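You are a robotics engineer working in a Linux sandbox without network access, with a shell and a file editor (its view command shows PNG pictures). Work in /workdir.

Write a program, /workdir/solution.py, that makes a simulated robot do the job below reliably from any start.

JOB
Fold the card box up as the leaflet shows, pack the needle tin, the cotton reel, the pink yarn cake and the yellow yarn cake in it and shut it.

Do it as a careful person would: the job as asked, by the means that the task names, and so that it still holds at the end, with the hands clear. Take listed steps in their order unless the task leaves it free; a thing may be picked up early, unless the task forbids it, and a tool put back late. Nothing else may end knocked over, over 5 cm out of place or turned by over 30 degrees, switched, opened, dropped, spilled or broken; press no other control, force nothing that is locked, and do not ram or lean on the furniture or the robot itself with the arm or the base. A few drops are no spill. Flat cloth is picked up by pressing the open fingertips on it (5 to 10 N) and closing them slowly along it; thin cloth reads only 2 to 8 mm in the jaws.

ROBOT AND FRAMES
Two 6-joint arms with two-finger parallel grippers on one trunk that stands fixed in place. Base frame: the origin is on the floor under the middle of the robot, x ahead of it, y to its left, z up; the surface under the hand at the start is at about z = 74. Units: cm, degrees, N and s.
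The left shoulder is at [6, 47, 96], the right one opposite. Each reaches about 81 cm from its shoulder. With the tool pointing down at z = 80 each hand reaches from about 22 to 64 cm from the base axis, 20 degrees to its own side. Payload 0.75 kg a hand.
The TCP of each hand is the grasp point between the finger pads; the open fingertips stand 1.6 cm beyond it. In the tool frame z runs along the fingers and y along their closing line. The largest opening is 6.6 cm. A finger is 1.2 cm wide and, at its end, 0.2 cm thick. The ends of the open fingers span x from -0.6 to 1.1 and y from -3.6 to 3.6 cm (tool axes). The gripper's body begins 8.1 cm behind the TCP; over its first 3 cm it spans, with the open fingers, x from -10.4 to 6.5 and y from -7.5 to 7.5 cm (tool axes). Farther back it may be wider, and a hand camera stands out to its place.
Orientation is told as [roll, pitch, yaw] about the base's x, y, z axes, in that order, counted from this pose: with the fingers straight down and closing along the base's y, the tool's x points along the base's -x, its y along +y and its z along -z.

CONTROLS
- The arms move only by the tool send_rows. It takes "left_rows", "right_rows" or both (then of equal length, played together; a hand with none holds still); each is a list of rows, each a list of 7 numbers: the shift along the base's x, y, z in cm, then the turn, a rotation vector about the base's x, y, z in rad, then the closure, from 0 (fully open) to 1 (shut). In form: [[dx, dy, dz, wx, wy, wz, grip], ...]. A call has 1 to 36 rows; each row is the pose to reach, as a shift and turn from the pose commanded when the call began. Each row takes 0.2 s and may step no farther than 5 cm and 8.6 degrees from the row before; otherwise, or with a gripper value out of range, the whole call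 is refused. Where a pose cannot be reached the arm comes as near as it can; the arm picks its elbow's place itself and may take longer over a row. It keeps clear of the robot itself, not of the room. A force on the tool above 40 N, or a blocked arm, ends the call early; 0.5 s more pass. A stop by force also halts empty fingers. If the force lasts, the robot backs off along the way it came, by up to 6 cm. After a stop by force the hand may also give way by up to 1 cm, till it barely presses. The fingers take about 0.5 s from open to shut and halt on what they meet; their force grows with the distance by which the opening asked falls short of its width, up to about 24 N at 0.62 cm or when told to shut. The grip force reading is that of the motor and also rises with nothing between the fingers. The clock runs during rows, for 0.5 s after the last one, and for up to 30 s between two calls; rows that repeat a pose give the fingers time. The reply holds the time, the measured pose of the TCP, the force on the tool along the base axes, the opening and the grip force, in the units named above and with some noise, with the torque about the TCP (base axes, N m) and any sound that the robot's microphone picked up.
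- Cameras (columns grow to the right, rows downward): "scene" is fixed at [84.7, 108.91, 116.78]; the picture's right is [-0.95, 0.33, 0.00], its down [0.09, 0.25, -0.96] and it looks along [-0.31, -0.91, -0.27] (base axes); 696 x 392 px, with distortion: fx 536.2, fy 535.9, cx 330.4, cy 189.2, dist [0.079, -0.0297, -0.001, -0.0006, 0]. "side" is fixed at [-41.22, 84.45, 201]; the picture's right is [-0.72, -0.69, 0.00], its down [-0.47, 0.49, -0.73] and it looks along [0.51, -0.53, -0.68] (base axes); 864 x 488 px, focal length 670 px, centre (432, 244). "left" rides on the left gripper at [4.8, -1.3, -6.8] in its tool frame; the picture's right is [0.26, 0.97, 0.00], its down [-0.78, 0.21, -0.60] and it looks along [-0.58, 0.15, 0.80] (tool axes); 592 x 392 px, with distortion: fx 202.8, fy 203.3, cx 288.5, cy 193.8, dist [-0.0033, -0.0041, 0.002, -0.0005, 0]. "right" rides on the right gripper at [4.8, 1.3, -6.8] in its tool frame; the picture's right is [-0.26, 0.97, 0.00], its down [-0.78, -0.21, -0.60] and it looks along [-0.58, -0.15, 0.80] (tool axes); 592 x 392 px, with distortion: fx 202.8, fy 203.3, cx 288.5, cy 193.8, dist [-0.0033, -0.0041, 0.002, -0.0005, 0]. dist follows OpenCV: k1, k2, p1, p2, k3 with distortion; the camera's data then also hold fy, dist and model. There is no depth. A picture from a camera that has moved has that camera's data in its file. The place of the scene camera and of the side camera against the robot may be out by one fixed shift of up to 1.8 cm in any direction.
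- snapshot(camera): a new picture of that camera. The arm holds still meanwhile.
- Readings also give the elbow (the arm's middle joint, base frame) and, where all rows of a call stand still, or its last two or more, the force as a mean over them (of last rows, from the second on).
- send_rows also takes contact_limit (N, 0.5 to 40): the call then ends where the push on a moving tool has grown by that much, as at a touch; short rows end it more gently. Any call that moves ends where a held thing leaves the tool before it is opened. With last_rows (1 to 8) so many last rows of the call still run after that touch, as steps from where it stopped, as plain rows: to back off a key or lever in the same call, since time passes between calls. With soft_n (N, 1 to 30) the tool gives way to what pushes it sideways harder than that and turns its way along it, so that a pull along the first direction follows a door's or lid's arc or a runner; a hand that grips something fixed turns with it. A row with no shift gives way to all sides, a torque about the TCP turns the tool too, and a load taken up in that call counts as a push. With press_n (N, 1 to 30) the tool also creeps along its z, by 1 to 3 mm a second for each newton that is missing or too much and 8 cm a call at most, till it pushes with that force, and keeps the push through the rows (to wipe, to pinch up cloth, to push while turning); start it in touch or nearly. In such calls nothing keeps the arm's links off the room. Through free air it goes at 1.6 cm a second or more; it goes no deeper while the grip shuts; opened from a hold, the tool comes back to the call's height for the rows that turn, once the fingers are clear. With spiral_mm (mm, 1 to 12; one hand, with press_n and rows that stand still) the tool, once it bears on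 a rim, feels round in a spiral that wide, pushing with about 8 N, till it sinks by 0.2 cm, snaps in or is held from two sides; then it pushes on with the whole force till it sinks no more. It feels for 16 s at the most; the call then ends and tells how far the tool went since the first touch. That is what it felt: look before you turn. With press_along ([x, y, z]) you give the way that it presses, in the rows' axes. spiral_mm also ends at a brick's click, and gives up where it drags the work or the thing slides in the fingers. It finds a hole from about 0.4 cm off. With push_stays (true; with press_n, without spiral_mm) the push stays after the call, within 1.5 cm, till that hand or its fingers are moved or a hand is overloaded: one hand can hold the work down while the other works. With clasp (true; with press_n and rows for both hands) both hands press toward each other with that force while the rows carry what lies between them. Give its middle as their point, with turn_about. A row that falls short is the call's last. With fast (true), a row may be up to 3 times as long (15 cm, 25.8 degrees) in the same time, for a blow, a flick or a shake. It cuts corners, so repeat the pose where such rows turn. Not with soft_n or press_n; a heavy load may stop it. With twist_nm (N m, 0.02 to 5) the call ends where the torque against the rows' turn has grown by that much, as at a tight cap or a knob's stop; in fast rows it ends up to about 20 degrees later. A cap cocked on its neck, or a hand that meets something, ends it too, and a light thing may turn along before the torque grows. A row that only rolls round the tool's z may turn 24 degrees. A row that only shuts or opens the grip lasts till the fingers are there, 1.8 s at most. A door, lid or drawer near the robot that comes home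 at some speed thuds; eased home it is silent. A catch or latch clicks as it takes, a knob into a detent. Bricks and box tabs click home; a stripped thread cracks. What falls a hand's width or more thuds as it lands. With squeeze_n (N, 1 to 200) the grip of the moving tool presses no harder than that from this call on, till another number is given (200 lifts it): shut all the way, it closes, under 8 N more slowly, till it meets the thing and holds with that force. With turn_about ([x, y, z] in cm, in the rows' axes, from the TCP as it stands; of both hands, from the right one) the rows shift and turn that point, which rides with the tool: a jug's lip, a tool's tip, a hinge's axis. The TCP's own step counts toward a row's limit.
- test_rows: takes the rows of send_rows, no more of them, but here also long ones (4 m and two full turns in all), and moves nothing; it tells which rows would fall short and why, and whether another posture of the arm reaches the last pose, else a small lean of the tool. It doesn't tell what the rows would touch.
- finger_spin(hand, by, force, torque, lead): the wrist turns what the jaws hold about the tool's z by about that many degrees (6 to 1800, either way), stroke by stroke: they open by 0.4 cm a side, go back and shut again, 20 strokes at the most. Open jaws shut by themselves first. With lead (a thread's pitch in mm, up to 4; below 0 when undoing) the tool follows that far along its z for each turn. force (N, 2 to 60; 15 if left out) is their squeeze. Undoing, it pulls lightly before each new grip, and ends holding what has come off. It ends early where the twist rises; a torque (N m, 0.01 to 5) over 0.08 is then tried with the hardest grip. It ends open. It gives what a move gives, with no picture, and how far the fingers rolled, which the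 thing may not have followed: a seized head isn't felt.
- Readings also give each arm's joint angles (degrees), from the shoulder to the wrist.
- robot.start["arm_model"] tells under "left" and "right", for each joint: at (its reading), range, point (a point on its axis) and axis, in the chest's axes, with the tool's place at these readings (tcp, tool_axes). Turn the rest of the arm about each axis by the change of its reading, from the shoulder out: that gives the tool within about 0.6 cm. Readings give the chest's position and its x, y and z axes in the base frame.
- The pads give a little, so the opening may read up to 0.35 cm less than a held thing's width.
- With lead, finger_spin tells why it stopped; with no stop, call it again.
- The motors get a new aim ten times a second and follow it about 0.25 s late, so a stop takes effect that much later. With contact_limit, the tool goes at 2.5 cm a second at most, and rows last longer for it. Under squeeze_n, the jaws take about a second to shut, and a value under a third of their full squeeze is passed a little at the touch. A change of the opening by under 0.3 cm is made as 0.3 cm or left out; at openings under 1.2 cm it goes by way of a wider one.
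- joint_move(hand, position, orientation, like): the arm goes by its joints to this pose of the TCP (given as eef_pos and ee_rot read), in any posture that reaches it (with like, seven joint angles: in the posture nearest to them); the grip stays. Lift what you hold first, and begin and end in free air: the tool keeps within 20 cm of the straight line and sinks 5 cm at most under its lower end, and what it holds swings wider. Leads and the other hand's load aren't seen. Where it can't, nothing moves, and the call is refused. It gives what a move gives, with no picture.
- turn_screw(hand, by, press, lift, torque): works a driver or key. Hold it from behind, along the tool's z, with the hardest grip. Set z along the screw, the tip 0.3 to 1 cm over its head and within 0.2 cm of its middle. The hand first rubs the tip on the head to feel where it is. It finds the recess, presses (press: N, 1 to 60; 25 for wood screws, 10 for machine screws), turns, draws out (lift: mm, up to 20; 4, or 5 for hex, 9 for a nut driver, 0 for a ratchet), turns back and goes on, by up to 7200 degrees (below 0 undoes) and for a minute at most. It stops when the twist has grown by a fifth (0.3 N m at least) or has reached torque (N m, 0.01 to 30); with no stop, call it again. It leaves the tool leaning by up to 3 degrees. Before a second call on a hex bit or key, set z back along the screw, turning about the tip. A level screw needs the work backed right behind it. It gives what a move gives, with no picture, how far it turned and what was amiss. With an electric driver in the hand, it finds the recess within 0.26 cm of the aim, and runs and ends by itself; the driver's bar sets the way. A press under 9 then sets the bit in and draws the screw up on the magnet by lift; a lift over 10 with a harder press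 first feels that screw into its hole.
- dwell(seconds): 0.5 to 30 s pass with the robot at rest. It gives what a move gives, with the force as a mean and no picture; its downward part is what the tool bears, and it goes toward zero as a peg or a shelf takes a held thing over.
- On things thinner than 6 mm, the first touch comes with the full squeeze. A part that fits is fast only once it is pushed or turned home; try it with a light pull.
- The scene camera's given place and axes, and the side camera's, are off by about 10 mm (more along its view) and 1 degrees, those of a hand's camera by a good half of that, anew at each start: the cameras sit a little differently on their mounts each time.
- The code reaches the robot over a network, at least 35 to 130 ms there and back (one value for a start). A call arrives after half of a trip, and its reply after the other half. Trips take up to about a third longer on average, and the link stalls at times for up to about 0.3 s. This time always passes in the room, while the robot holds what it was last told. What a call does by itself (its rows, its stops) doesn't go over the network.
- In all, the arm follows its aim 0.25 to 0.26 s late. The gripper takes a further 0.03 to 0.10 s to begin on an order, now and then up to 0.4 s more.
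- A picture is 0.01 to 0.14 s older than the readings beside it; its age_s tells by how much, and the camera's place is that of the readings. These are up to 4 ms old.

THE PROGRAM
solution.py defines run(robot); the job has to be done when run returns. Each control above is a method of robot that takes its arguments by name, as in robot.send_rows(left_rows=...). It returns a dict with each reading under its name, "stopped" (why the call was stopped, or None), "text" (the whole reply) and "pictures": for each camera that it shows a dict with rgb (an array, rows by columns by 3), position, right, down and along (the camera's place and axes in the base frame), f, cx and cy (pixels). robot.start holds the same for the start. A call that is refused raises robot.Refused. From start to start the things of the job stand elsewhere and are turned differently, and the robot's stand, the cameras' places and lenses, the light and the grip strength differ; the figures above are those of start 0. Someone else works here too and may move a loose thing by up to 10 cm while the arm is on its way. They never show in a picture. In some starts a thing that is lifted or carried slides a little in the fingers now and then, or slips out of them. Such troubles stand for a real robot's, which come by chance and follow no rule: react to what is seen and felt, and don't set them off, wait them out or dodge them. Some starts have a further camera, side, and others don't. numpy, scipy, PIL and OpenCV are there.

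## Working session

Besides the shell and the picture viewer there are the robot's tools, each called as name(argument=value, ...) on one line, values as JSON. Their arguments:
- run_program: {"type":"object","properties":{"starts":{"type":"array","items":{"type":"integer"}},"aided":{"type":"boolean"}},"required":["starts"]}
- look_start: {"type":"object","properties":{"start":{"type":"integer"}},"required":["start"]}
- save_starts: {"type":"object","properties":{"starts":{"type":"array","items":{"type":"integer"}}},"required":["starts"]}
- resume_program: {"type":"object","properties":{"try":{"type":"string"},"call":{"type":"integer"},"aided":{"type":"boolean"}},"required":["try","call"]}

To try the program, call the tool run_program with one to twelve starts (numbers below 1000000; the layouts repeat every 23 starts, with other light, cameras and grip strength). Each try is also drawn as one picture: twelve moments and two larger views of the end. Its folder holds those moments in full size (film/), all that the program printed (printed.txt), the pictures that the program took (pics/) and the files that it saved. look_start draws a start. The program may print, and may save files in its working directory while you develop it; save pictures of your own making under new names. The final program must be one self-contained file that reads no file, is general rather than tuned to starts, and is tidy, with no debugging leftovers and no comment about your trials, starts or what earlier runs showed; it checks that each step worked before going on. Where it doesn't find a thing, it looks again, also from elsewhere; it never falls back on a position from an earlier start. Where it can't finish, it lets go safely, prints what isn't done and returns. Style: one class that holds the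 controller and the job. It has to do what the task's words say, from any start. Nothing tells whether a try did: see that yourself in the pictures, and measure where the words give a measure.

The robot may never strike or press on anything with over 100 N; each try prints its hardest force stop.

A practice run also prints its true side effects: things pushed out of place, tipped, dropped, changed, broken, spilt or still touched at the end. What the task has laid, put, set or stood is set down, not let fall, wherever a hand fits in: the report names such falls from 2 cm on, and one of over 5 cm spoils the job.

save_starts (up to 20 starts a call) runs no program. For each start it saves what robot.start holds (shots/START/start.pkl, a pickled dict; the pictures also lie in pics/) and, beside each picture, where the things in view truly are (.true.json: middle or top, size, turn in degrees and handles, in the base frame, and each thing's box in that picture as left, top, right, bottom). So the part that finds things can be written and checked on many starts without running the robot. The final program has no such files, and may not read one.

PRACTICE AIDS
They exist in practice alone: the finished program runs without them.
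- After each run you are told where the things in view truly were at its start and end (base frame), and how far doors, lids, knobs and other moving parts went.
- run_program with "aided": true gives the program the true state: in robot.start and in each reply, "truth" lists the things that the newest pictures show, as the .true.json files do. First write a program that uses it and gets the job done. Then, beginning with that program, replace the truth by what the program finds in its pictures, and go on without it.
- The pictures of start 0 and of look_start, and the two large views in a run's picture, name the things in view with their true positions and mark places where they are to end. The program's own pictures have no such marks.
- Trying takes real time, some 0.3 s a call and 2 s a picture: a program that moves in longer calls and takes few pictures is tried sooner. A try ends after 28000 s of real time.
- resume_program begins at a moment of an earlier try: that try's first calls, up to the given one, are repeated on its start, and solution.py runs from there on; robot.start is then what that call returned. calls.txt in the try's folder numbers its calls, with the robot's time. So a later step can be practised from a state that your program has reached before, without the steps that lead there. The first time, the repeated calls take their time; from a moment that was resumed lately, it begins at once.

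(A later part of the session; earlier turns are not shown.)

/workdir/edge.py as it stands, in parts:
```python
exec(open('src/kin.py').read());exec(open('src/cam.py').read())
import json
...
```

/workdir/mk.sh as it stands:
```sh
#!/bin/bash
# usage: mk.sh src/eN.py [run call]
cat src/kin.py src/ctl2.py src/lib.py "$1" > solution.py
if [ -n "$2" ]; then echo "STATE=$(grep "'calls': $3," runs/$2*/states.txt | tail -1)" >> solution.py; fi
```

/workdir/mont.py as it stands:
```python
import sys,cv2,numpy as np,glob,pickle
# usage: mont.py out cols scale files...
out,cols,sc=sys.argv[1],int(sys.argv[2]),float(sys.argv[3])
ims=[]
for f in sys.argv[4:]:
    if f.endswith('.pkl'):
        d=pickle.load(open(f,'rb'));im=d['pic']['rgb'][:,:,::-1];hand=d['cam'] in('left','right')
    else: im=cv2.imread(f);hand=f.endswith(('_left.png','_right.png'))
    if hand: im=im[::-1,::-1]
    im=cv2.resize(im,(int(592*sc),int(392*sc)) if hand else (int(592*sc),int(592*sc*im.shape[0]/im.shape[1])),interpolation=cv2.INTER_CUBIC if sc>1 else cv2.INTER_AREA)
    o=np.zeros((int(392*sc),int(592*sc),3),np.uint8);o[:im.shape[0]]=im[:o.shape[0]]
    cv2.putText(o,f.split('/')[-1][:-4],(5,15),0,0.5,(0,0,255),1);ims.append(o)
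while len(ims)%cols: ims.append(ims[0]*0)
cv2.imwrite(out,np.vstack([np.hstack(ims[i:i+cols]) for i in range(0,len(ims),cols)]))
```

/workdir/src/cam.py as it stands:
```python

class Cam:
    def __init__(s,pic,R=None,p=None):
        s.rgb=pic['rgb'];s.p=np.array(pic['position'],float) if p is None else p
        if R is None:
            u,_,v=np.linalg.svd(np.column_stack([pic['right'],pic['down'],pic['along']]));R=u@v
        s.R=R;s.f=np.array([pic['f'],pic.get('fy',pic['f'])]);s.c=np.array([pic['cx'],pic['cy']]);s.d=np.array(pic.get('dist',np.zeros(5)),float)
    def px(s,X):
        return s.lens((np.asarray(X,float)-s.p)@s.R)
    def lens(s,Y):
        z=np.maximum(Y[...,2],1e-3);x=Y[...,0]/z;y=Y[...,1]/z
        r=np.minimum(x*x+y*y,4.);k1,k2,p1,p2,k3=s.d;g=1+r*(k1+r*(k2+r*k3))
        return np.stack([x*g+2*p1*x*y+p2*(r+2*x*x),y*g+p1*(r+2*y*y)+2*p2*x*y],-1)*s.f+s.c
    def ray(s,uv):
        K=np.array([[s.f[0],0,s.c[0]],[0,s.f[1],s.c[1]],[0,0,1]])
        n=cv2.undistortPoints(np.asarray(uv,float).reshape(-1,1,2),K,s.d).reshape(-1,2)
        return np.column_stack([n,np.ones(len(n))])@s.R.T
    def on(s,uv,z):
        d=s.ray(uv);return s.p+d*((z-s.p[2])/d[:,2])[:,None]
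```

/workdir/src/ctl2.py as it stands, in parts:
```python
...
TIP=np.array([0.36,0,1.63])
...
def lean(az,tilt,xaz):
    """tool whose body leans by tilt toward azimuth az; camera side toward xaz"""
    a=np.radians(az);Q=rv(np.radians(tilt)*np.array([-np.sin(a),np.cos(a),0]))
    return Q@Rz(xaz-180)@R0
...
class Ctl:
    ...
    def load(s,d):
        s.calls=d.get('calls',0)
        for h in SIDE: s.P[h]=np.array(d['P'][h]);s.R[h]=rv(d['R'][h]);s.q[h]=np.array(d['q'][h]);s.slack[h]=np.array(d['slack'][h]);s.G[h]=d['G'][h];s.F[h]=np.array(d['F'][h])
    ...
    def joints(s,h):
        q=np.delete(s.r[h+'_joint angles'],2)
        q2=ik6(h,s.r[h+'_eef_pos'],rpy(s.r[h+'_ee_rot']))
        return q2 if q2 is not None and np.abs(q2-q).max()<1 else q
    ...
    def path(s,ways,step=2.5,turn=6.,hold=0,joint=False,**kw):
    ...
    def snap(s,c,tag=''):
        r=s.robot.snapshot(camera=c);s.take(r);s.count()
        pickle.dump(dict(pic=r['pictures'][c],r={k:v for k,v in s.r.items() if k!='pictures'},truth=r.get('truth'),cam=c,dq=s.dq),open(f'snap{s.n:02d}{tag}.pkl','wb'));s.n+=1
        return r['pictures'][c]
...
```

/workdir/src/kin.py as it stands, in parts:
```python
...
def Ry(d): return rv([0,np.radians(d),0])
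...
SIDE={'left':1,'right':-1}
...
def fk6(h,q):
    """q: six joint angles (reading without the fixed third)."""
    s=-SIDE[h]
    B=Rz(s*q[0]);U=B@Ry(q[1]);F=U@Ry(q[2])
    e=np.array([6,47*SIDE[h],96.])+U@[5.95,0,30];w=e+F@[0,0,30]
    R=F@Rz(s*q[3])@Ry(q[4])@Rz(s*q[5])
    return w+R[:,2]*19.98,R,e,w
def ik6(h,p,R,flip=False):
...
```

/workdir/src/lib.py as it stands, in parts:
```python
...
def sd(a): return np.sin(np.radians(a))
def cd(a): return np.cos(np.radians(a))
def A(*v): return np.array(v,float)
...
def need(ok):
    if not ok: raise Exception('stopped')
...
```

View /workdir/runs/052_start5/film.png

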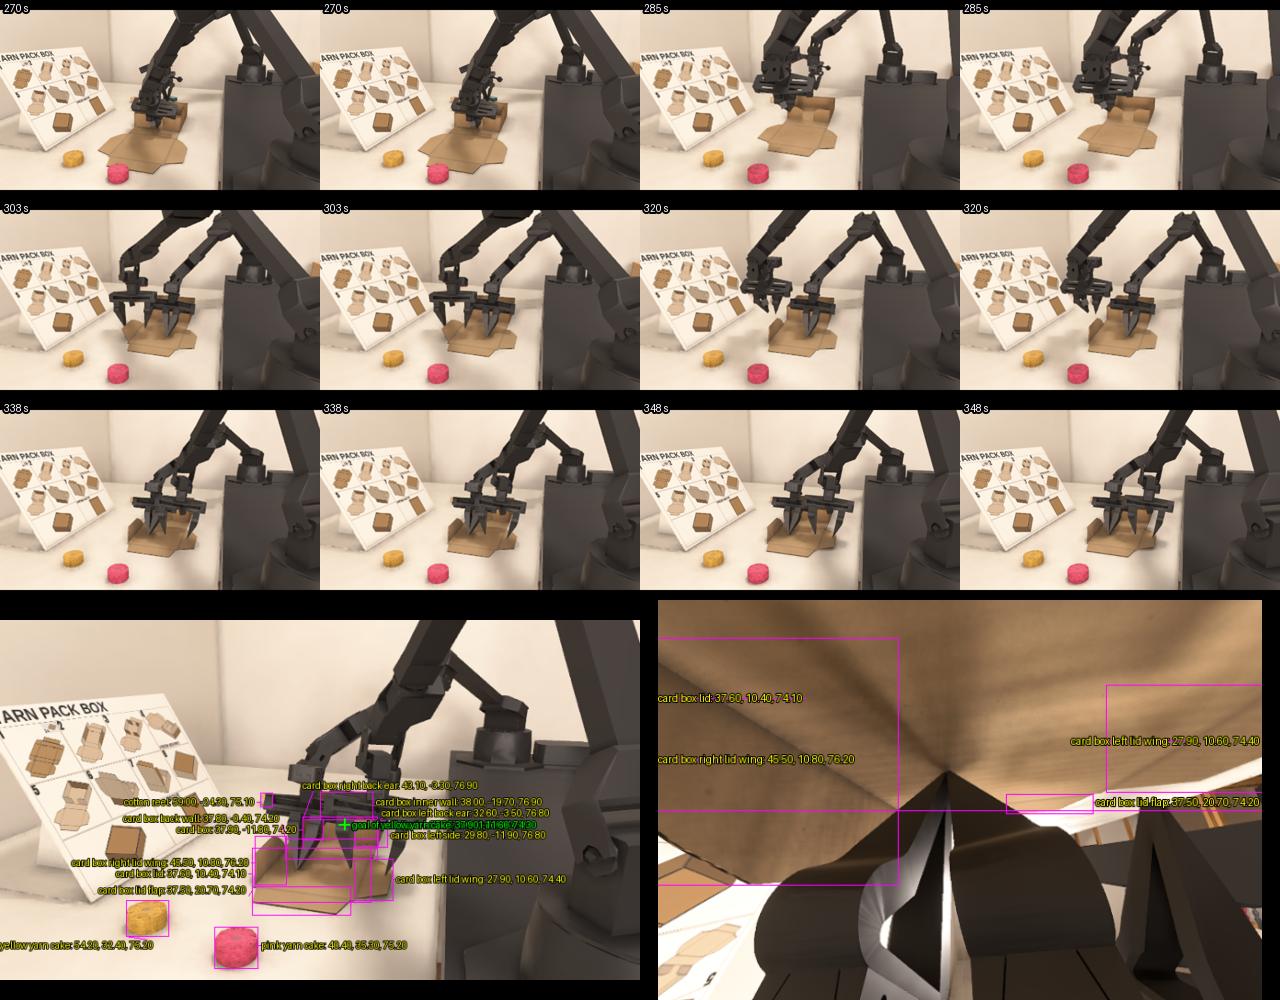

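```bash
cd /workdir; python3 -c "
import pickle,numpy as np
np.set_printoptions(precision=2,suppress=True,linewidth=200)
L=pickle.load(open('runs/052_start5/log.pkl','rb'))
for l in L:
    print('L',l['left']['F'],l['left']['P'],'R',l['right']['F'],l['right']['P'],l['left']['stop'])
"; cat shots/5/pics/000_side.true.json | python3 -c "
import json,sys
d=json.load(sys.stdin)
for t in (d if isinstance(d,list) else d.get('things',d)): print(t)
" | head -40
```

```text
L [-3.5, 7.5, 0.5] [28.09 11.54 85.5 ] R [-11.2, -14.4, 0.4] [40.56 11.45 86.19] None
L [0.2, 2.1, 10.5] [27.86 11.92 76.33] R [-3.4, -3.4, 18.1] [40.26  9.43 73.68] None
L [-0.1, 2.4, 15.5] [27.79 11.99 75.91] R [-3.3, -0.1, 17.6] [40.26  9.43 73.68] None
L [-19.0, 10.2, 18.9] [31.07 12.69 76.33] R [10.7, 5.7, 17.8] [37.36 10.87 73.56] None
L [-21.2, 7.6, 18.7] [32.03 13.15 76.42] R [9.6, 5.6, 17.9] [37.36 10.87 73.56] None
L [0.4, 0.4, -5.2] [31.91 12.25 79.8 ] R [8.1, 4.1, 18.3] [37.36 10.87 73.56] None
L [-2.6, 3.5, 3.9] [28.13 12.   76.9 ] R [-5.6, -5.0, 18.5] [40.26  9.43 73.68] None
L [-4.8, 7.7, 18.5] [28.31 11.82 76.11] R [-6.1, -4.2, 17.7] [40.26  9.43 73.68] None
L [-20.3, 12.0, 21.1] [31.07 12.69 76.33] R [4.8, 1.3, 17.3] [37.36 10.87 73.56] None
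L [-20.7, 5.8, 21.4] [32.03 13.15 76.42] R [6.3, 1.1, 15.5] [37.36 10.87 73.56] None
L [-22.9, 3.9, 19.8] [32.97 13.63 76.52] R [5.7, 2.4, 16.2] [37.36 10.87 73.56] None
L [-12.3, -0.1, -6.0] [32.68 12.34 80.35] R [4.9, 1.7, 15.8] [37.36 10.87 73.56] None
L [-4.0, 6.1, 1.7] [31.43 13.02 80.14] R [-7.3, -8.1, 1.4] [40.26  9.43 73.68] stopped in row 2 (right hand): the force on the tool passed its limit at 40 N (the readings are from after the stop); the commanded pose is now the measured one
{'name': 'card box', 'centre': [39.2, -5.4, 74.1], 'size': [16.3, 17.3, 0.3], 'yaw': 1.0, 'tilt': 0, 'foot_top_z': [74.0, 74.3], 'box': [444, 251, 518, 321]}
{'name': 'needle tin', 'centre': [43.2, -33.1, 74.9], 'size': [7.0, 3.0, 1.8], 'yaw': -23.0, 'tilt': 0, 'foot_top_z': [74.0, 75.8], 'box': [503, 210, 531, 231]}
{'name': 'card box inside', 'top': [39.2, -5.3, 74.3], 'size': [13.6, 13.6], 'yaw': 1.0}
{'name': 'cotton reel', 'centre': [59.0, -24.3, 75.1], 'size': [4.0, 4.0, 2.3], 'yaw': -43.0, 'tilt': 0, 'foot_top_z': [74.0, 76.3], 'box': [444, 207, 447, 221]}
{'name': 'pink yarn cake', 'centre': [40.4, 35.3, 75.2], 'size': [4.8, 4.8, 2.4], 'yaw': -104.0, 'tilt': 0, 'foot_top_z': [74.0, 76.4], 'box': [284, 375, 316, 407]}
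{'name': 'yellow yarn cake', 'centre': [54.2, 32.4, 75.2], 'size': [4.8, 4.8, 2.4], 'yaw': 89.0, 'tilt': 0, 'foot_top_z': [74.0, 76.4], 'box': [242, 332, 273, 361]}
{'name': 'card box front wall', 'centre': [39.4, -16.8, 74.1], 'moves': 'turns', 'axis': [-1.0, -0.02, 0.0], 'pivot': [39.3, -14.1, 74.1], 'now': -0.0, 'shut_open': [90.0, 0.0], 'box': [452, 241, 532, 278]}
{'name': 'card box wall top', 'centre': [39.4, -19.8, 74.1], 'moves': 'turns', 'axis': [-1.0, -0.02, 0.0], 'pivot': [39.4, -19.4, 74.1], 'now': -0.0, 'shut_open': [90.0, 0.0], 'box': [467, 240, 531, 266]}
{'name': 'card box inner wall', 'centre': [39.5, -22.7, 74.1], 'handles': [[39.5, -24.5, 74.1]], 'moves': 'turns', 'axis': [-1.0, -0.02, 0.0], 'pivot': [39.4, -20.1, 74.1], 'now': -0.0, 'shut_open': [90.0, 0.0], 'box': [469, 231, 542, 265]}
{'name': 'card box left front ear', 'centre': [28.6, -16.9, 74.1], 'handles': [[29.7, -19.1, 74.1]], 'moves': 'turns', 'axis': [-1.0, -0.02, 0.0], 'pivot': [28.5, -13.9, 74.1], 'now': -0.0, 'shut_open': [90.0, 0.0], 'box': [519, 266, 549, 287]}
{'name': 'card box right front ear', 'centre': [50.2, -16.5, 74.1], 'handles': [[49.8, -18.8, 74.1]], 'moves': 'turns', 'axis': [-1.0, -0.02, 0.0], 'pivot': [50.2, -13.6, 74.1], 'now': -0.0, 'shut_open': [90.0, 0.0], 'box': [444, 235, 466, 252]}
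{'name': 'card box left side', 'centre': [28.4, -5.6, 74.1], 'moves': 'turns', 'axis': [-0.02, 1.0, 0.0], 'pivot': [31.0, -5.6, 74.1], 'now': -0.0, 'shut_open': [90.0, 0.0], 'box': [469, 278, 540, 331]}
{'name': 'card box right side', 'centre': [50.0, -5.3, 74.1], 'moves': 'turns', 'axis': [0.02, -1.0, 0.0], 'pivot': [47.3, -5.3, 74.1], 'now': -0.0, 'shut_open': [90.0, 0.0], 'box': [380, 250, 450, 288]}
{'name': 'card box left lid wing', 'centre': [29.1, 16.9, 74.1], 'handles': [[27.4, 18.1, 74.1]], 'moves': 'turns', 'axis': [-0.02, 1.0, 0.0], 'pivot': [31.2, 16.6, 74.1], 'now': 0.0, 'shut_open': [90.0, 0.0], 'box': [393, 336, 454, 385]}
{'name': 'card box lid', 'centre': [38.9, 16.7, 74.1], 'moves': 'turns', 'axis': [1.0, 0.02, 0.0], 'pivot': [39.0, 8.5, 74.1], 'now': 0.0, 'shut_open': [90.0, 0.0], 'box': [321, 302, 449, 385]}
{'name': 'card box left back ear', 'centre': [28.2, 5.6, 74.1], 'handles': [[29.2, 7.9, 74.1]], 'moves': 'turns', 'axis': [1.0, 0.02, 0.0], 'pivot': [28.2, 2.7, 74.1], 'now': 0.0, 'shut_open': [90.0, 0.0], 'box': [452, 320, 493, 346]}
```

```bash
cd /workdir; cat > src/e23.py <<'E'
def run(robot):
    c=Ctl(robot)
    c.o=A(0,0,74);c.yaw=0;c.B=np.eye(3)
    # right hand upright, left camera looks at it from the side
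    need(c.path({R:[([42,-12,14],lean(0,0,180),0)],L:[([34,18,22],lean(90,0,90),0)]},joint=True))
    need(c.path({L:[([36,14,22],lean(90,55,90),0)]},joint=True))
    for az in (180,135,90,270,0):
        need(c.path({R:[([42,-12,14],lean(0,0,az),0)]},joint=True,hold=2))
        c.snap(L,f'_{az}');c.snap('scene',f'_{az}')
E
./mk.sh src/e23.py
```

```text
(no output)
```

run_program(starts=[5], aided=true)

```text
start 5: the program ran to its end; ended at 31 s after 18 calls; force stops 0; side effects: none; picture: runs/053_start5/film.png
truly, at the start (base frame, cm): card box middle [39.2, -5.4, 74.1], turned 1.0 degrees; needle tin middle [43.2, -33.1, 74.9], turned -23.0 degrees; card box inside top [39.2, -5.3, 74.3], turned 1.0 degrees; cotton reel middle [59.0, -24.3, 75.1], turned -43.0 degrees; pink yarn cake middle [40.4, 35.3, 75.2], turned -104.0 degrees; yellow yarn cake middle [54.2, 32.4, 75.2], turned 89.0 degrees; card box front wall middle [39.4, -16.8, 74.1], turned to -0.0 degrees (shut 90.0, open 0.0); card box wall top middle [39.4, -19.8, 74.1], turned to -0.0 degrees (shut 90.0, open 0.0); card box inner wall middle [39.5, -22.7, 74.1], turned to -0.0 degrees (shut 90.0, open 0.0); card box left front ear middle [28.6, -16.9, 74.1], turned to -0.0 degrees (shut 90.0, open 0.0); card box right front ear middle [50.2, -16.5, 74.1], turned to -0.0 degrees (shut 90.0, open 0.0); card box left side middle [28.4, -5.6, 74.1], turned to -0.0 degrees (shut 90.0, open 0.0); card box right side middle [50.0, -5.3, 74.1], turned to -0.0 degrees (shut 90.0, open 0.0); card box left lid wing middle [29.1, 16.9, 74.1], turned to 0.0 degrees (shut 90.0, open 0.0); card box lid middle [38.9, 16.7, 74.1], turned to 0.0 degrees (shut 90.0, open 0.0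); card box left back ear middle [28.2, 5.6, 74.1], turned to 0.0 degrees (shut 90.0, open 0.0)
truly, at the end (base frame, cm): card box middle [39.2, -5.4, 74.1], turned 1.0 degrees; needle tin middle [43.2, -33.1, 74.9], turned -23.0 degrees; card box inside top [39.2, -5.3, 74.3], turned 1.0 degrees; cotton reel middle [59.0, -24.3, 75.1], turned -43.0 degrees; pink yarn cake middle [40.4, 35.3, 75.2], turned -104.0 degrees; yellow yarn cake middle [54.2, 32.4, 75.2], turned 89.0 degrees; card box front wall middle [39.4, -16.8, 74.1], turned to -0.0 degrees (shut 90.0, open 0.0); card box wall top middle [39.4, -19.8, 74.1], turned to -0.0 degrees (shut 90.0, open 0.0); card box right front ear middle [50.2, -16.5, 74.1], turned to -0.0 degrees (shut 90.0, open 0.0); card box right side middle [50.0, -5.3, 74.1], turned to -0.0 degrees (shut 90.0, open 0.0); card box inner wall middle [39.5, -22.7, 74.1], turned to -0.0 degrees (shut 90.0, open 0.0); card box left front ear middle [28.6, -16.9, 74.1], turned to -0.0 degrees (shut 90.0, open 0.0); card box left side middle [28.4, -5.6, 74.1], turned to -0.0 degrees (shut 90.0, open 0.0); card box lid middle [38.9, 16.7, 74.1], turned to 0.0 degrees (shut 90.0, open 0.0); card box back wall middle [39.0, 5.9, 74.1], turned to -0.0 degrees (shut 90.0, open 0.0); card box left lid wing middle [29.1, 16.9, 74.1], turned to 0.0 degrees (shut 90.0, open 0.0)
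truly, parts that move: card box front wall turns from 90 (shut) to 0 (open) degrees: -0 at the start, -0 to -0 on the way, -0 at the end; card box wall top turns from 90 (shut) to 0 (open) degrees: -0 at the start, -0 to -0 on the way, -0 at the end; card box inner wall turns from 90 (shut) to 0 (open) degrees: -0 at the start, -0 to -0 on the way, -0 at the end; card box left front ear turns from 90 (shut) to 0 (open) degrees: -0 at the start, -0 to -0 on the way, -0 at the end; card box right front ear turns from 90 (shut) to 0 (open) degrees: -0 at the start, -0 to -0 on the way, -0 at the end; card box left side turns from 90 (shut) to 0 (open) degrees: -0 at the start, -0 to -0 on the way, -0 at the end; card box right side turns from 90 (shut) to 0 (open) degrees: -0 at the start, -0 to -0 on the way, -0 at the end; card box left lid wing turns from 90 (shut) to 0 (open) degrees: 0 at the start, 0 to 0 on the way, 0 at the end
```

```bash
cd /workdir; ls runs/053*/pics; python3 mont.py v/a.png 3 1 runs/053*/pics/*left.png | head
```

```text
000_left.json
000_left.png
000_right.json
000_right.png
000_scene.json
000_scene.png
000_side.json
000_side.png
005_left.json
005_left.png
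006_scene.json
006_scene.png
008_left.json
008_left.png
009_scene.json
009_scene.png
011_left.json
011_left.png
012_scene.json
012_scene.png
016_left.json
016_left.png
017_scene.json
017_scene.png
020_left.json
020_left.png
021_scene.json
021_scene.png
```

View /workdir/v/a.png

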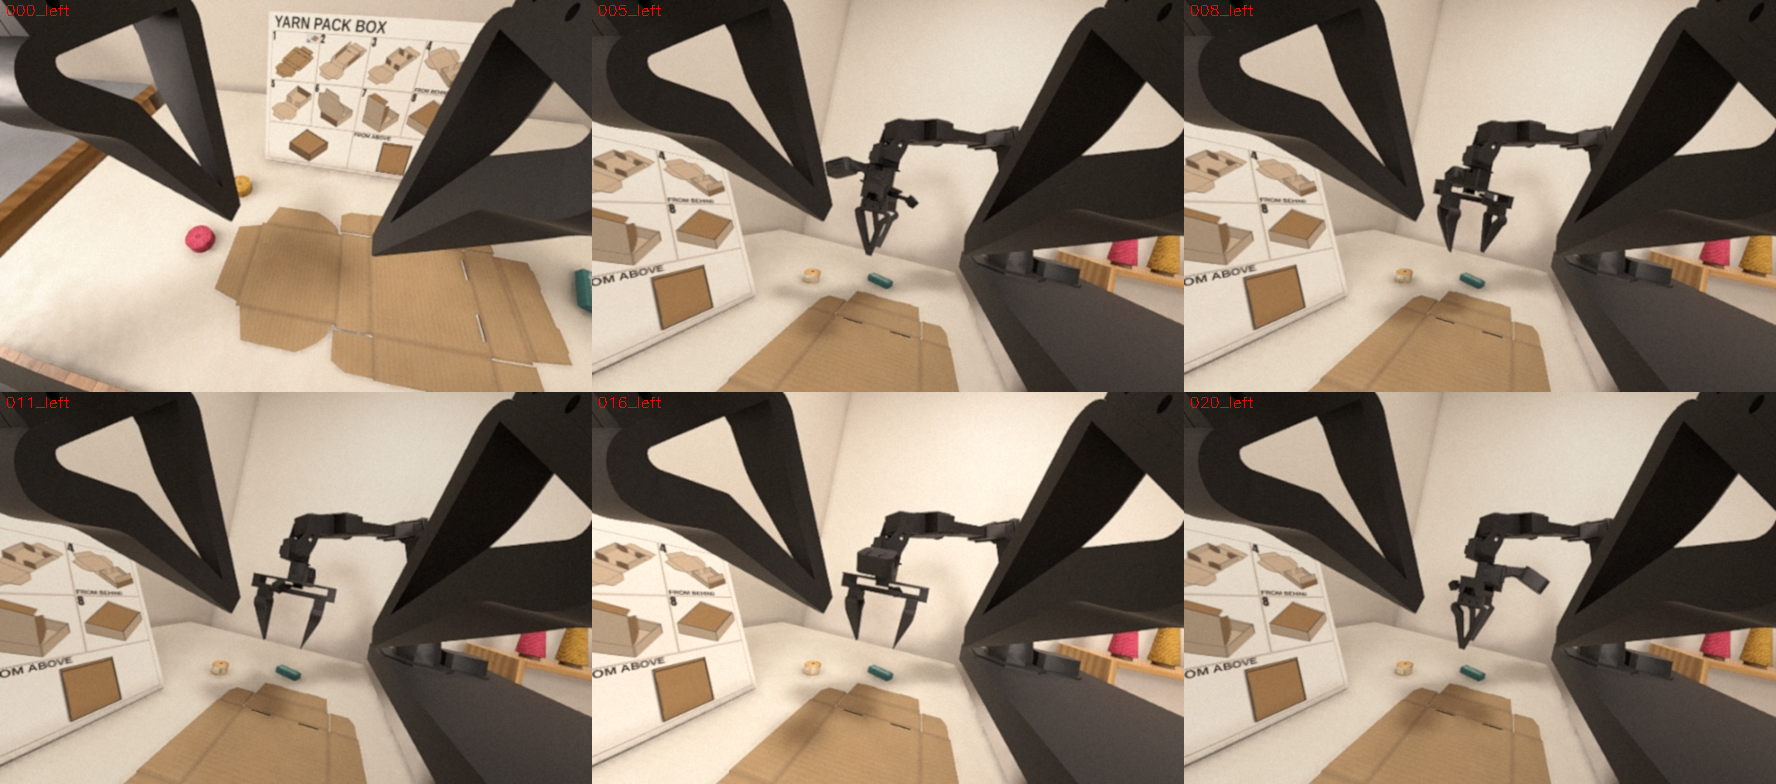

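```bash
cd /workdir; cat > hm.py <<'E'
import sys,pickle,glob
exec(open('src/kin.py').read());exec(open('src/cam.py').read())
fs=sorted(glob.glob('runs/053*/snap*.pkl'))
ims=[]
for f in fs:
    d=pickle.load(open(f,'rb'))
    if d['cam']!='left': continue
    az=int(f.split('_')[-1][:-4])
    if az not in(180,90,270,0): continue
    r=d['r'];pic=d['pic'];c=Cam(pic)
    q=lambda h:np.delete(r[h+'_joint angles'],2)
    p0,R0_=fk6('left',q('left'))[:2];p1,R1=fk6('left',q('left')+d['dq']['left'])[:2]
    c=Cam(pic,R1@R0_.T@c.R,p1+R1@R0_.T@(c.p-p0))
    p,R=fk6('right',q('right')+d['dq']['right'])[:2]
    a=np.arange(-13,13,.04);b=np.arange(-26,3,.04)
    A,B=np.meshgrid(a,b)
    ax=R[:,0] if az in(180,0) else R[:,1]
    X=p+A[...,None]*ax+B[...,None]*R[:,2]
    uv=c.px(X).astype('f4');im=cv2.remap(pic['rgb'],uv[...,0],uv[...,1],cv2.INTER_CUBIC)
    im=np.clip((im/255.)**0.55*255,0,255).astype('u1')
    for v in range(-12,13,2):
        x=int((v+13)/.04);cv2.line(im,(x,0),(x,im.shape[0]),(0,0,255) if v else (255,0,0),1);cv2.putText(im,str(v),(x+2,12),0,.4,(255,0,0))
    for v in range(-24,3,2):
        y=int((v+26)/.04);cv2.line(im,(0,y),(im.shape[1],y),(0,0,255) if v else (255,0,0),1);cv2.putText(im,str(v),(2,y-2),0,.4,(255,0,0))
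    ims.append(im);print(az)
cv2.imwrite('v/a.png',np.hstack([ims[0],ims[3],ims[2]])[...,::-1])
E
python3 hm.py
```

```text
180
90
270
0
```

View /workdir/v/a.png

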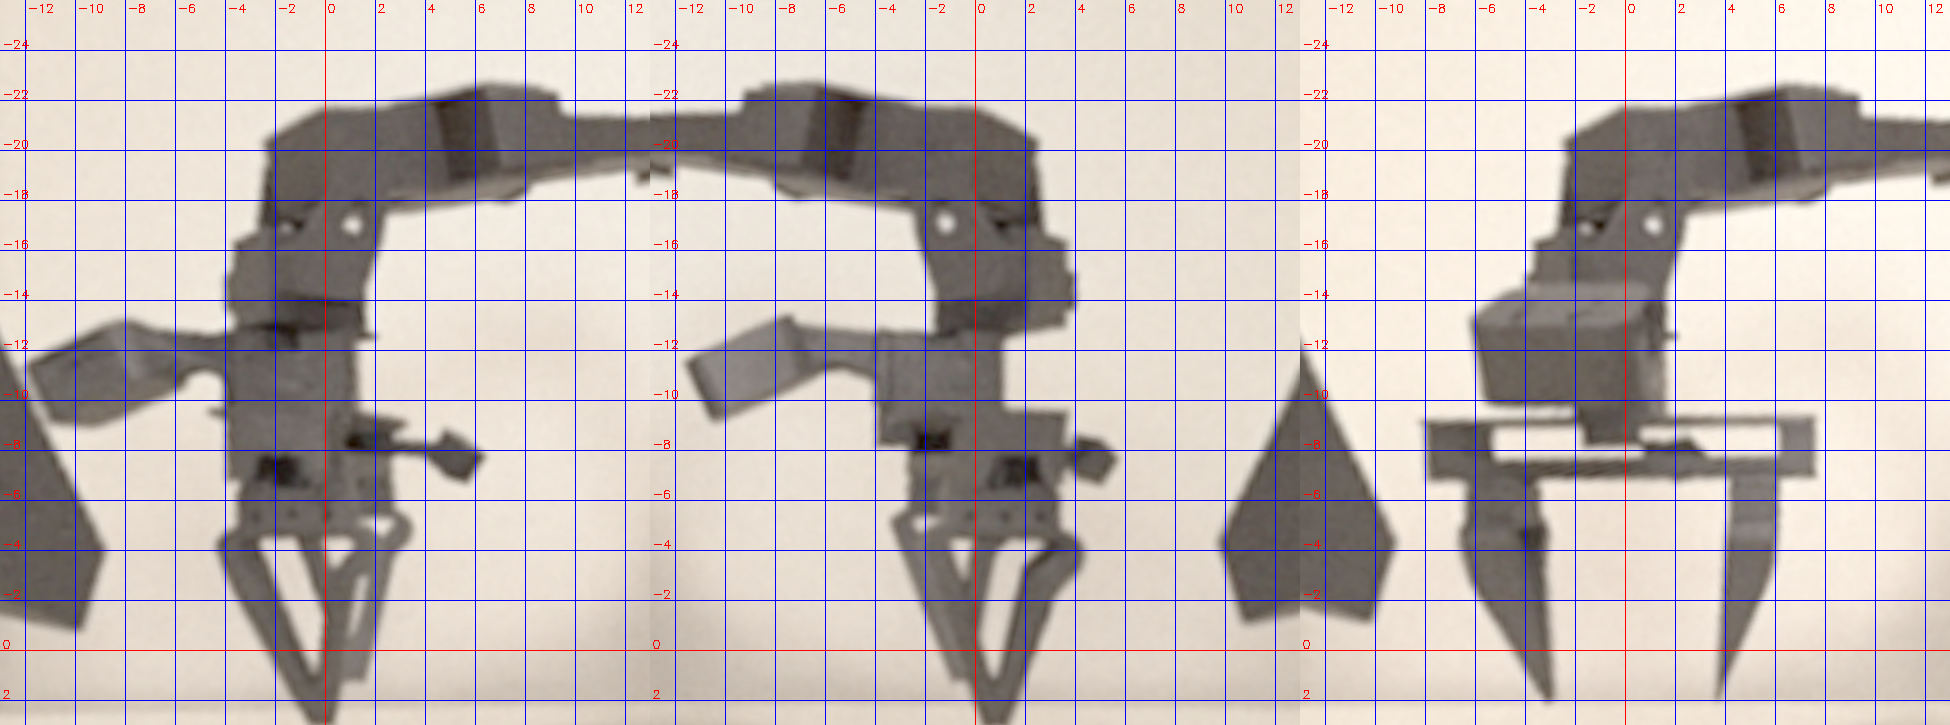

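```bash
cd /workdir; cat > lay.py <<'E'
import json,glob,numpy as np,cv2
def load(n):
    T={}
    for f in glob.glob(f'shots/{n}/pics/*.true.json'):
        d=json.load(open(f))
        for t in (d if isinstance(d,list) else d.get('things',d)): T[t['name']]=t
    return T
if __name__=='__main__':
  for n in range(23):
    T=load(n);b=T['card box'];s=f"{n:2d} box {b['centre'][0]:5.1f} {b['centre'][1]:5.1f} {b['yaw']:5.0f} "
    for k in('needle tin','cotton reel','pink yarn cake','yellow yarn cake','box leaflet'):
        t=T.get(k)
        if t:
            c=t.get('centre',t.get('top'));d=np.hypot(c[0]-6,abs(c[1])-47)
            s+=f"| {k.split()[0][:3]} {c[0]:4.0f} {c[1]:4.0f} "+(f"d{d:3.0f} " if k!='box leaflet' else '')+(f"{t['yaw']:4.0f} " if k in('needle tin','box leaflet') else '')
        else: s+='| -- '
    print(s)
  print(T['box leaflet'])
E
python3 lay.py
```

```text
 0 box  43.7 -12.0     3 | nee   61  -35 d 56    4 | cot   46  -46 d 40 | pin   65   21 d 65 | yel   65   31 d 61 | -- 
 1 box  37.2 -12.1   -26 | nee   63  -45 d 57   88 | cot   30  -53 d 24 | pin   29   36 d 26 | yel   49   31 d 46 | -- 
 2 box  33.6  -9.8   -33 | nee   42  -38 d 37  164 | cot   43  -31 d 41 | pin   25   36 d 22 | yel   59   35 d 54 | -- 
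 3 box  35.4 -10.5   -29 | nee   54  -44 d 48  -45 | cot   24  -45 d 18 | pin   62   30 d 59 | yel   33   36 d 29 | -- 
 4 box  46.9 -14.5     6 | nee   46  -46 d 40   17 | cot   29  -47 d 23 | pin   39   31 d 37 | yel   64   23 d 63 | -- 
 5 box  39.2  -5.4     1 | nee   43  -33 d 40  -23 | cot   59  -24 d 58 | pin   40   35 d 36 | yel   54   32 d 50 | -- 
 6 box  44.0 -10.1   171 | nee   59  -46 d 53 -111 | cot   24  -21 d 31 | pin   38   37 d 34 | yel   57   37 d 52 | -- 
 7 box  44.6   0.3   165 | nee   41  -40 d 36  -38 | cot   62  -49 d 56 | pin   56   38 d 51 | yel   36   40 d 31 | -- 
 8 box  37.1  -7.4     3 | nee   38  -38 d 34 -144 | cot   27  -43 d 21 | pin   35   34 d 32 | yel   40   48 d 34 | -- 
 9 box  34.3  -6.3   -36 | nee   36  -35 d 32  119 | cot   58  -22 d 58 | pin   43   34 d 39 | yel   42   56 d 37 | -- 
10 box  39.5  -4.7    26 | nee   34  -44 d 29   -5 | cot   31  -26 d 32 | pin   32   38 d 28 | yel   48   39 d 43 | -- 
11 box  34.2   4.4    11 | nee   36  -35 d 32  -16 | cot   37  -21 d 40 | pin   29   50 d 23 | yel   48   32 d 44 | -- 
12 box  41.5  -0.7    23 | nee   43  -35 d 38   62 | cot   51  -46 d 45 | pin   49   34 d 45 | yel   65   24 d 63 | -- 
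13 box  48.0  -6.8     9 | nee   55  -49 d 49  -87 | cot   46  -50 d 40 | pin   52   33 d 48 | yel   41   46 d 35 | -- 
14 box  42.7  -5.1    28 | nee   59  -45 d 53  -73 | cot   49  -44 d 43 | pin   38   33 d 35 | yel   50   27 d 49 | -- 
15 box  42.5 -13.3     9 | nee   46  -49 d 40  -98 | cot   60  -27 d 57 | pin   36   38 d 31 | yel   59   33 d 55 | -- 
16 box  34.5  -7.6     6 | nee   31  -47 d 25  -91 | cot   52  -47 d 46 | pin   38   38 d 33 | yel   56   29 d 53 | -- 
17 box  42.6 -10.6     5 | nee   47  -40 d 41  160 | cot   73  -43 d 68 | pin   68   30 d 64 | yel   52   33 d 49 | -- 
18 box  34.1  -6.0     7 | nee   43  -38 d 38  -24 | cot   58  -34 d 54 | pin   54   37 d 49 | yel   28   37 d 25 | -- 
19 box  47.6  -6.5    23 | nee   36  -37 d 31   43 | cot   44  -55 d 39 | pin   36   34 d 32 | yel   44   31 d 41 | -- 
20 box  44.6  -5.7    30 | nee   38  -53 d 33  -40 | cot   34  -27 d 34 | pin   41   30 d 39 | yel   54   30 d 51 | -- 
21 box  32.4  -4.6    13 | nee   48  -36 d 44  121 | cot   33  -36 d 29 | pin   40   50 d 35 | yel   36   33 d 33 | -- 
22 box  37.8  -3.7     6 | nee   52  -32 d 48   37 | cot   25  -33 d 24 | pin   54   34 d 50 | yel   46   42 d 40 | -- Traceback (most recent call last):
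  File "/workdir/lay.py", line 18, in <module>
    print(T['box leaflet'])
          ~^^^^^^^^^^^^^^^
KeyError: 'box leaflet'
```

```bash
cd /workdir; cat >> src/kin.py <<'E'
def hand_boxes(h,o):
    k=SIDE[h]
    return {'rail':([-2.3,-7.6,-9.3],[2.3,7.6,-6.8]),'body':([-3.9,-2.2,-18],[1.8,2.2,-9]),'block':([-11.4,-3,-13.2],[-4,3,-9]),'cam':([2.3,-1.3*k-1.3,-8.7],[6.3,-1.3*k+1.3,-6.6]),
      'wrist':([-3,-3,-22.5],[3,3,-18]),'f1':([-3.3,o/2,-6.8],[3.3,o/2+2.8,-3.5]),'f2':([-3.3,-o/2-2.8,-6.8],[3.3,-o/2,-3.5]),
      'm1':([-2,o/2,-3.5],[2,o/2+1.9,-1]),'m2':([-2,-o/2-1.9,-3.5],[2,-o/2,-1])}
def box_points(lo,hi):
    return np.stack(np.meshgrid(*[np.linspace(a,b,int((b-a)/1.2)+2) for a,b in zip(lo,hi)]),-1).reshape(-1,3)
def clearance(a,b):
    """a,b = (hand, tcp, R, opening)"""
    best=(99,'','')
    for n,(lo,hi) in hand_boxes(a[0],a[3]).items():
        X=(box_points(lo,hi)@a[2].T+a[1]-b[1])@b[2]
        for m,(l,u) in hand_boxes(b[0],b[3]).items():
            d=np.maximum(np.array(l)-X,X-u);d=(np.linalg.norm(np.maximum(d,0),axis=1)+np.minimum(d.max(1),0)).min()
            if d<best[0]: best=(round(d,1),n,m)
    return best
E
cat > clr.py <<'E'
import sys,glob
exec(open('src/kin.py').read())
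D={'left':[0.3,-0.63,1.0,0.05,-1.34,-3.51],'right':[0.47,-0.11,0.19,-0.81,-0.7,0.45]}
for l in open(glob.glob(f'runs/{sys.argv[1]}*/states.txt')[0]):
    if not l.strip(): continue
    s=eval(l);c=clearance(*[(h,*fk6(h,np.array(s['q'][h])+D[h])[:2],6.6*(1-s['G'][h])) for h in SIDE])
    if c[0]<float(sys.argv[2]): print(s['calls'],c,end='; ')
print()
E
for r in 045 050 051 052; do echo $r; python3 clr.py $r 2.5; done
```

```text
045
78 (np.float64(2.1), 'block', 'rail'); 
050

051
100 (np.float64(0.6), 'f2', 'rail'); 101 (np.float64(0.7), 'f2', 'rail'); 102 (np.float64(0.5), 'f2', 'rail'); 103 (np.float64(0.4), 'f2', 'rail'); 104 (np.float64(0.4), 'f2', 'rail'); 105 (np.float64(0.5), 'f2', 'rail'); 106 (np.float64(0.4), 'rail', 'block'); 108 (np.float64(1.0), 'block', 'block'); 109 (np.float64(1.0), 'block', 'block'); 110 (np.float64(0.9), 'rail', 'block'); 114 (np.float64(0.6), 'f1', 'rail'); 115 (np.float64(0.7), 'f1', 'rail'); 116 (np.float64(0.5), 'f1', 'rail'); 117 (np.float64(0.4), 'f1', 'rail'); 118 (np.float64(0.4), 'f1', 'rail'); 119 (np.float64(0.5), 'f1', 'rail'); 120 (np.float64(0.4), 'rail', 'block'); 121 (np.float64(0.4), 'f1', 'rail'); 122 (np.float64(0.5), 'f1', 'rail'); 123 (np.float64(0.4), 'rail', 'block'); 124 (np.float64(0.4), 'f1', 'rail'); 125 (np.float64(0.5), 'f1', 'rail'); 126 (np.float64(0.4), 'rail', 'block'); 127 (np.float64(0.4), 'f1', 'rail'); 128 (np.float64(0.5), 'f1', 'rail'); 129 (np.float64(0.4), 'rail', 'block'); 130 (np.float64(0.4), 'f1', 'rail'); 132 (np.float64(1.0), 'block', 'block'); 133 (np.float64(1.0), 'block', 'block'); 134 (np.float64(0.9), 'rail', 'block'); 
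052
114 (np.float64(0.6), 'f1', 'rail'); 115 (np.float64(0.7), 'f1', 'rail'); 116 (np.float64(0.5), 'f1', 'rail'); 117 (np.float64(0.5), 'f1', 'rail'); 118 (np.float64(0.5), 'f1', 'rail'); 119 (np.float64(0.4), 'f1', 'rail'); 120 (np.float64(0.4), 'f1', 'rail'); 121 (np.float64(0.5), 'f1', 'rail'); 122 (np.float64(0.5), 'f1', 'rail'); 123 (np.float64(0.5), 'f1', 'rail'); 124 (np.float64(0.5), 'f1', 'rail'); 125 (np.float64(0.4), 'rail', 'block'); 126 (np.float64(0.6), 'f1', 'rail'); 
```

```bash
cd /workdir; cat > hs.py <<'E'
import itertools,sys
exec(open('src/kin.py').read());exec(open('src/ctl2.py').read());exec(open('src/lib.py').read())
def pts(h,p,Q,o):
    t=p-Q@TIP
    return {n:box_points(lo,hi)@Q.T+t for n,(lo,hi) in hand_boxes(h,o).items()}
from scipy.spatial import cKDTree as T
def wingpath(s,y,xaz,x0=7.7,w=4.52,az=90,h=L):
    def at(u,z,rho=3.5,tilt=0,o=6.6,dy=0):
        Q=Ry(s*rho)@lean(az,tilt,xaz)
        return (A(s*(x0+u),y+dy,z+0.48*sd(tilt))-A(s*cd(rho),0,-sd(rho))*o/2,Q,o)
    r=w-1.2
    P=[at(w+.6,0),at(w-.2,0),at(w*.7-.2,w*.7),at(w*.57,w*.62,0,12,4.5),at(w*.3,w*.66,0,30,2.5)]+[at(r*cd(a),r*sd(a),0,30,2.5) for a in(90,120,150)]
    return np.vstack([np.vstack(list(pts(h,*p).values())) for p in P])
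def search(X,h,o,xs,ys,obst,azs):
    t=T(X);res=[]
    for x,y,az,tilt,xaz,op in itertools.product(xs,ys,azs,(0,10,20,30,38),(0,45,90,135,180,225,270,315),(0,6.6)):
        if op and tilt and (xaz-az)%180: continue
        if not tilt and az!=azs[0]: continue
        Q=lean(az,tilt,xaz);p=A(x,y,0.4);q=ik6(h,p+o-Q@TIP,Q)
        if q is None or abs(q[5])>170 or np.linalg.norm(p+o-Q@(TIP+[0,0,19.98])-[6,47*SIDE[h],96])>58: continue
        Y=np.vstack(list(pts(h,p,Q,op).values()))
        e=obst(Y)
        res.append((round(min(t.query(Y)[0].min(),e+1),1),round(e,1),x,y,az,tilt,xaz,op))
    return sorted(res,reverse=True)
def boxd(Y,lo,hi):
    return np.linalg.norm(np.maximum(np.maximum(A(*lo)-Y,Y-A(*hi)),0),axis=1).min()
if __name__=='__main__':
  for s in(1,-1):
    for xaz in(270,90):
        X=wingpath(s,26,xaz);print(s,xaz,'pusher min z',X[:,2].min().round(1))
        ob=lambda Y:min(boxd(Y,(-8.4,-9,0),(8.4,8.6,5.6)),boxd(Y,(-s*8-.3,15,0),(-s*8+.3,29.6,4.7)),Y[:,2].min())
        for r in search(X,R,A(37,-19,74),[-s*1,-s*2.5,-s*4],[17,19,21],ob,[270,225,315])[:6]: print('  ',*r)
E
time python3 hs.py
```

```text
1 270 pusher min z 2.5
   2.8 1.8 -2.5 17 225 10 90 0
   2.5 1.5 -1 17 225 10 45 0
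   2.3 2.5 -2.5 17 270 10 90 0
   2.3 1.8 -4 17 315 10 90 0
   2.2 1.2 -1 19 225 20 90 0
   2.2 1.2 -1 17 315 20 90 0
1 90 pusher min z 2.5
   2.3 1.8 -2.5 17 225 10 90 0
   2.3 1.5 -1 17 225 10 45 0
   2.2 1.2 -2.5 17 225 20 90 0
   2.2 1.2 -4 17 270 0 90 0
   2.1 1.1 -1 19 225 20 0 0
   2.1 1.1 -2.5 19 225 20 90 0
-1 270 pusher min z 2.5
   3.1 2.5 2.5 17 270 10 90 0
   2.8 1.8 4 17 225 10 90 0
   2.8 1.8 2.5 17 315 10 90 0
   2.7 2.6 1 17 270 10 90 0
   2.4 2.5 1 17 315 10 90 0
   2.3 2.5 2.5 17 225 10 90 0
-1 90 pusher min z 2.5
   2.3 1.8 2.5 19 315 10 90 0
   2.3 1.8 2.5 17 315 10 90 0
   2.2 1.2 4 17 270 0 90 0
   2.2 1.2 2.5 17 315 20 270 0
   2.2 1.2 2.5 17 315 20 90 0
   2.1 1.1 4 17 270 10 90 0
real	0m15.091s
user	0m15.166s
sys	0m0.036s
```

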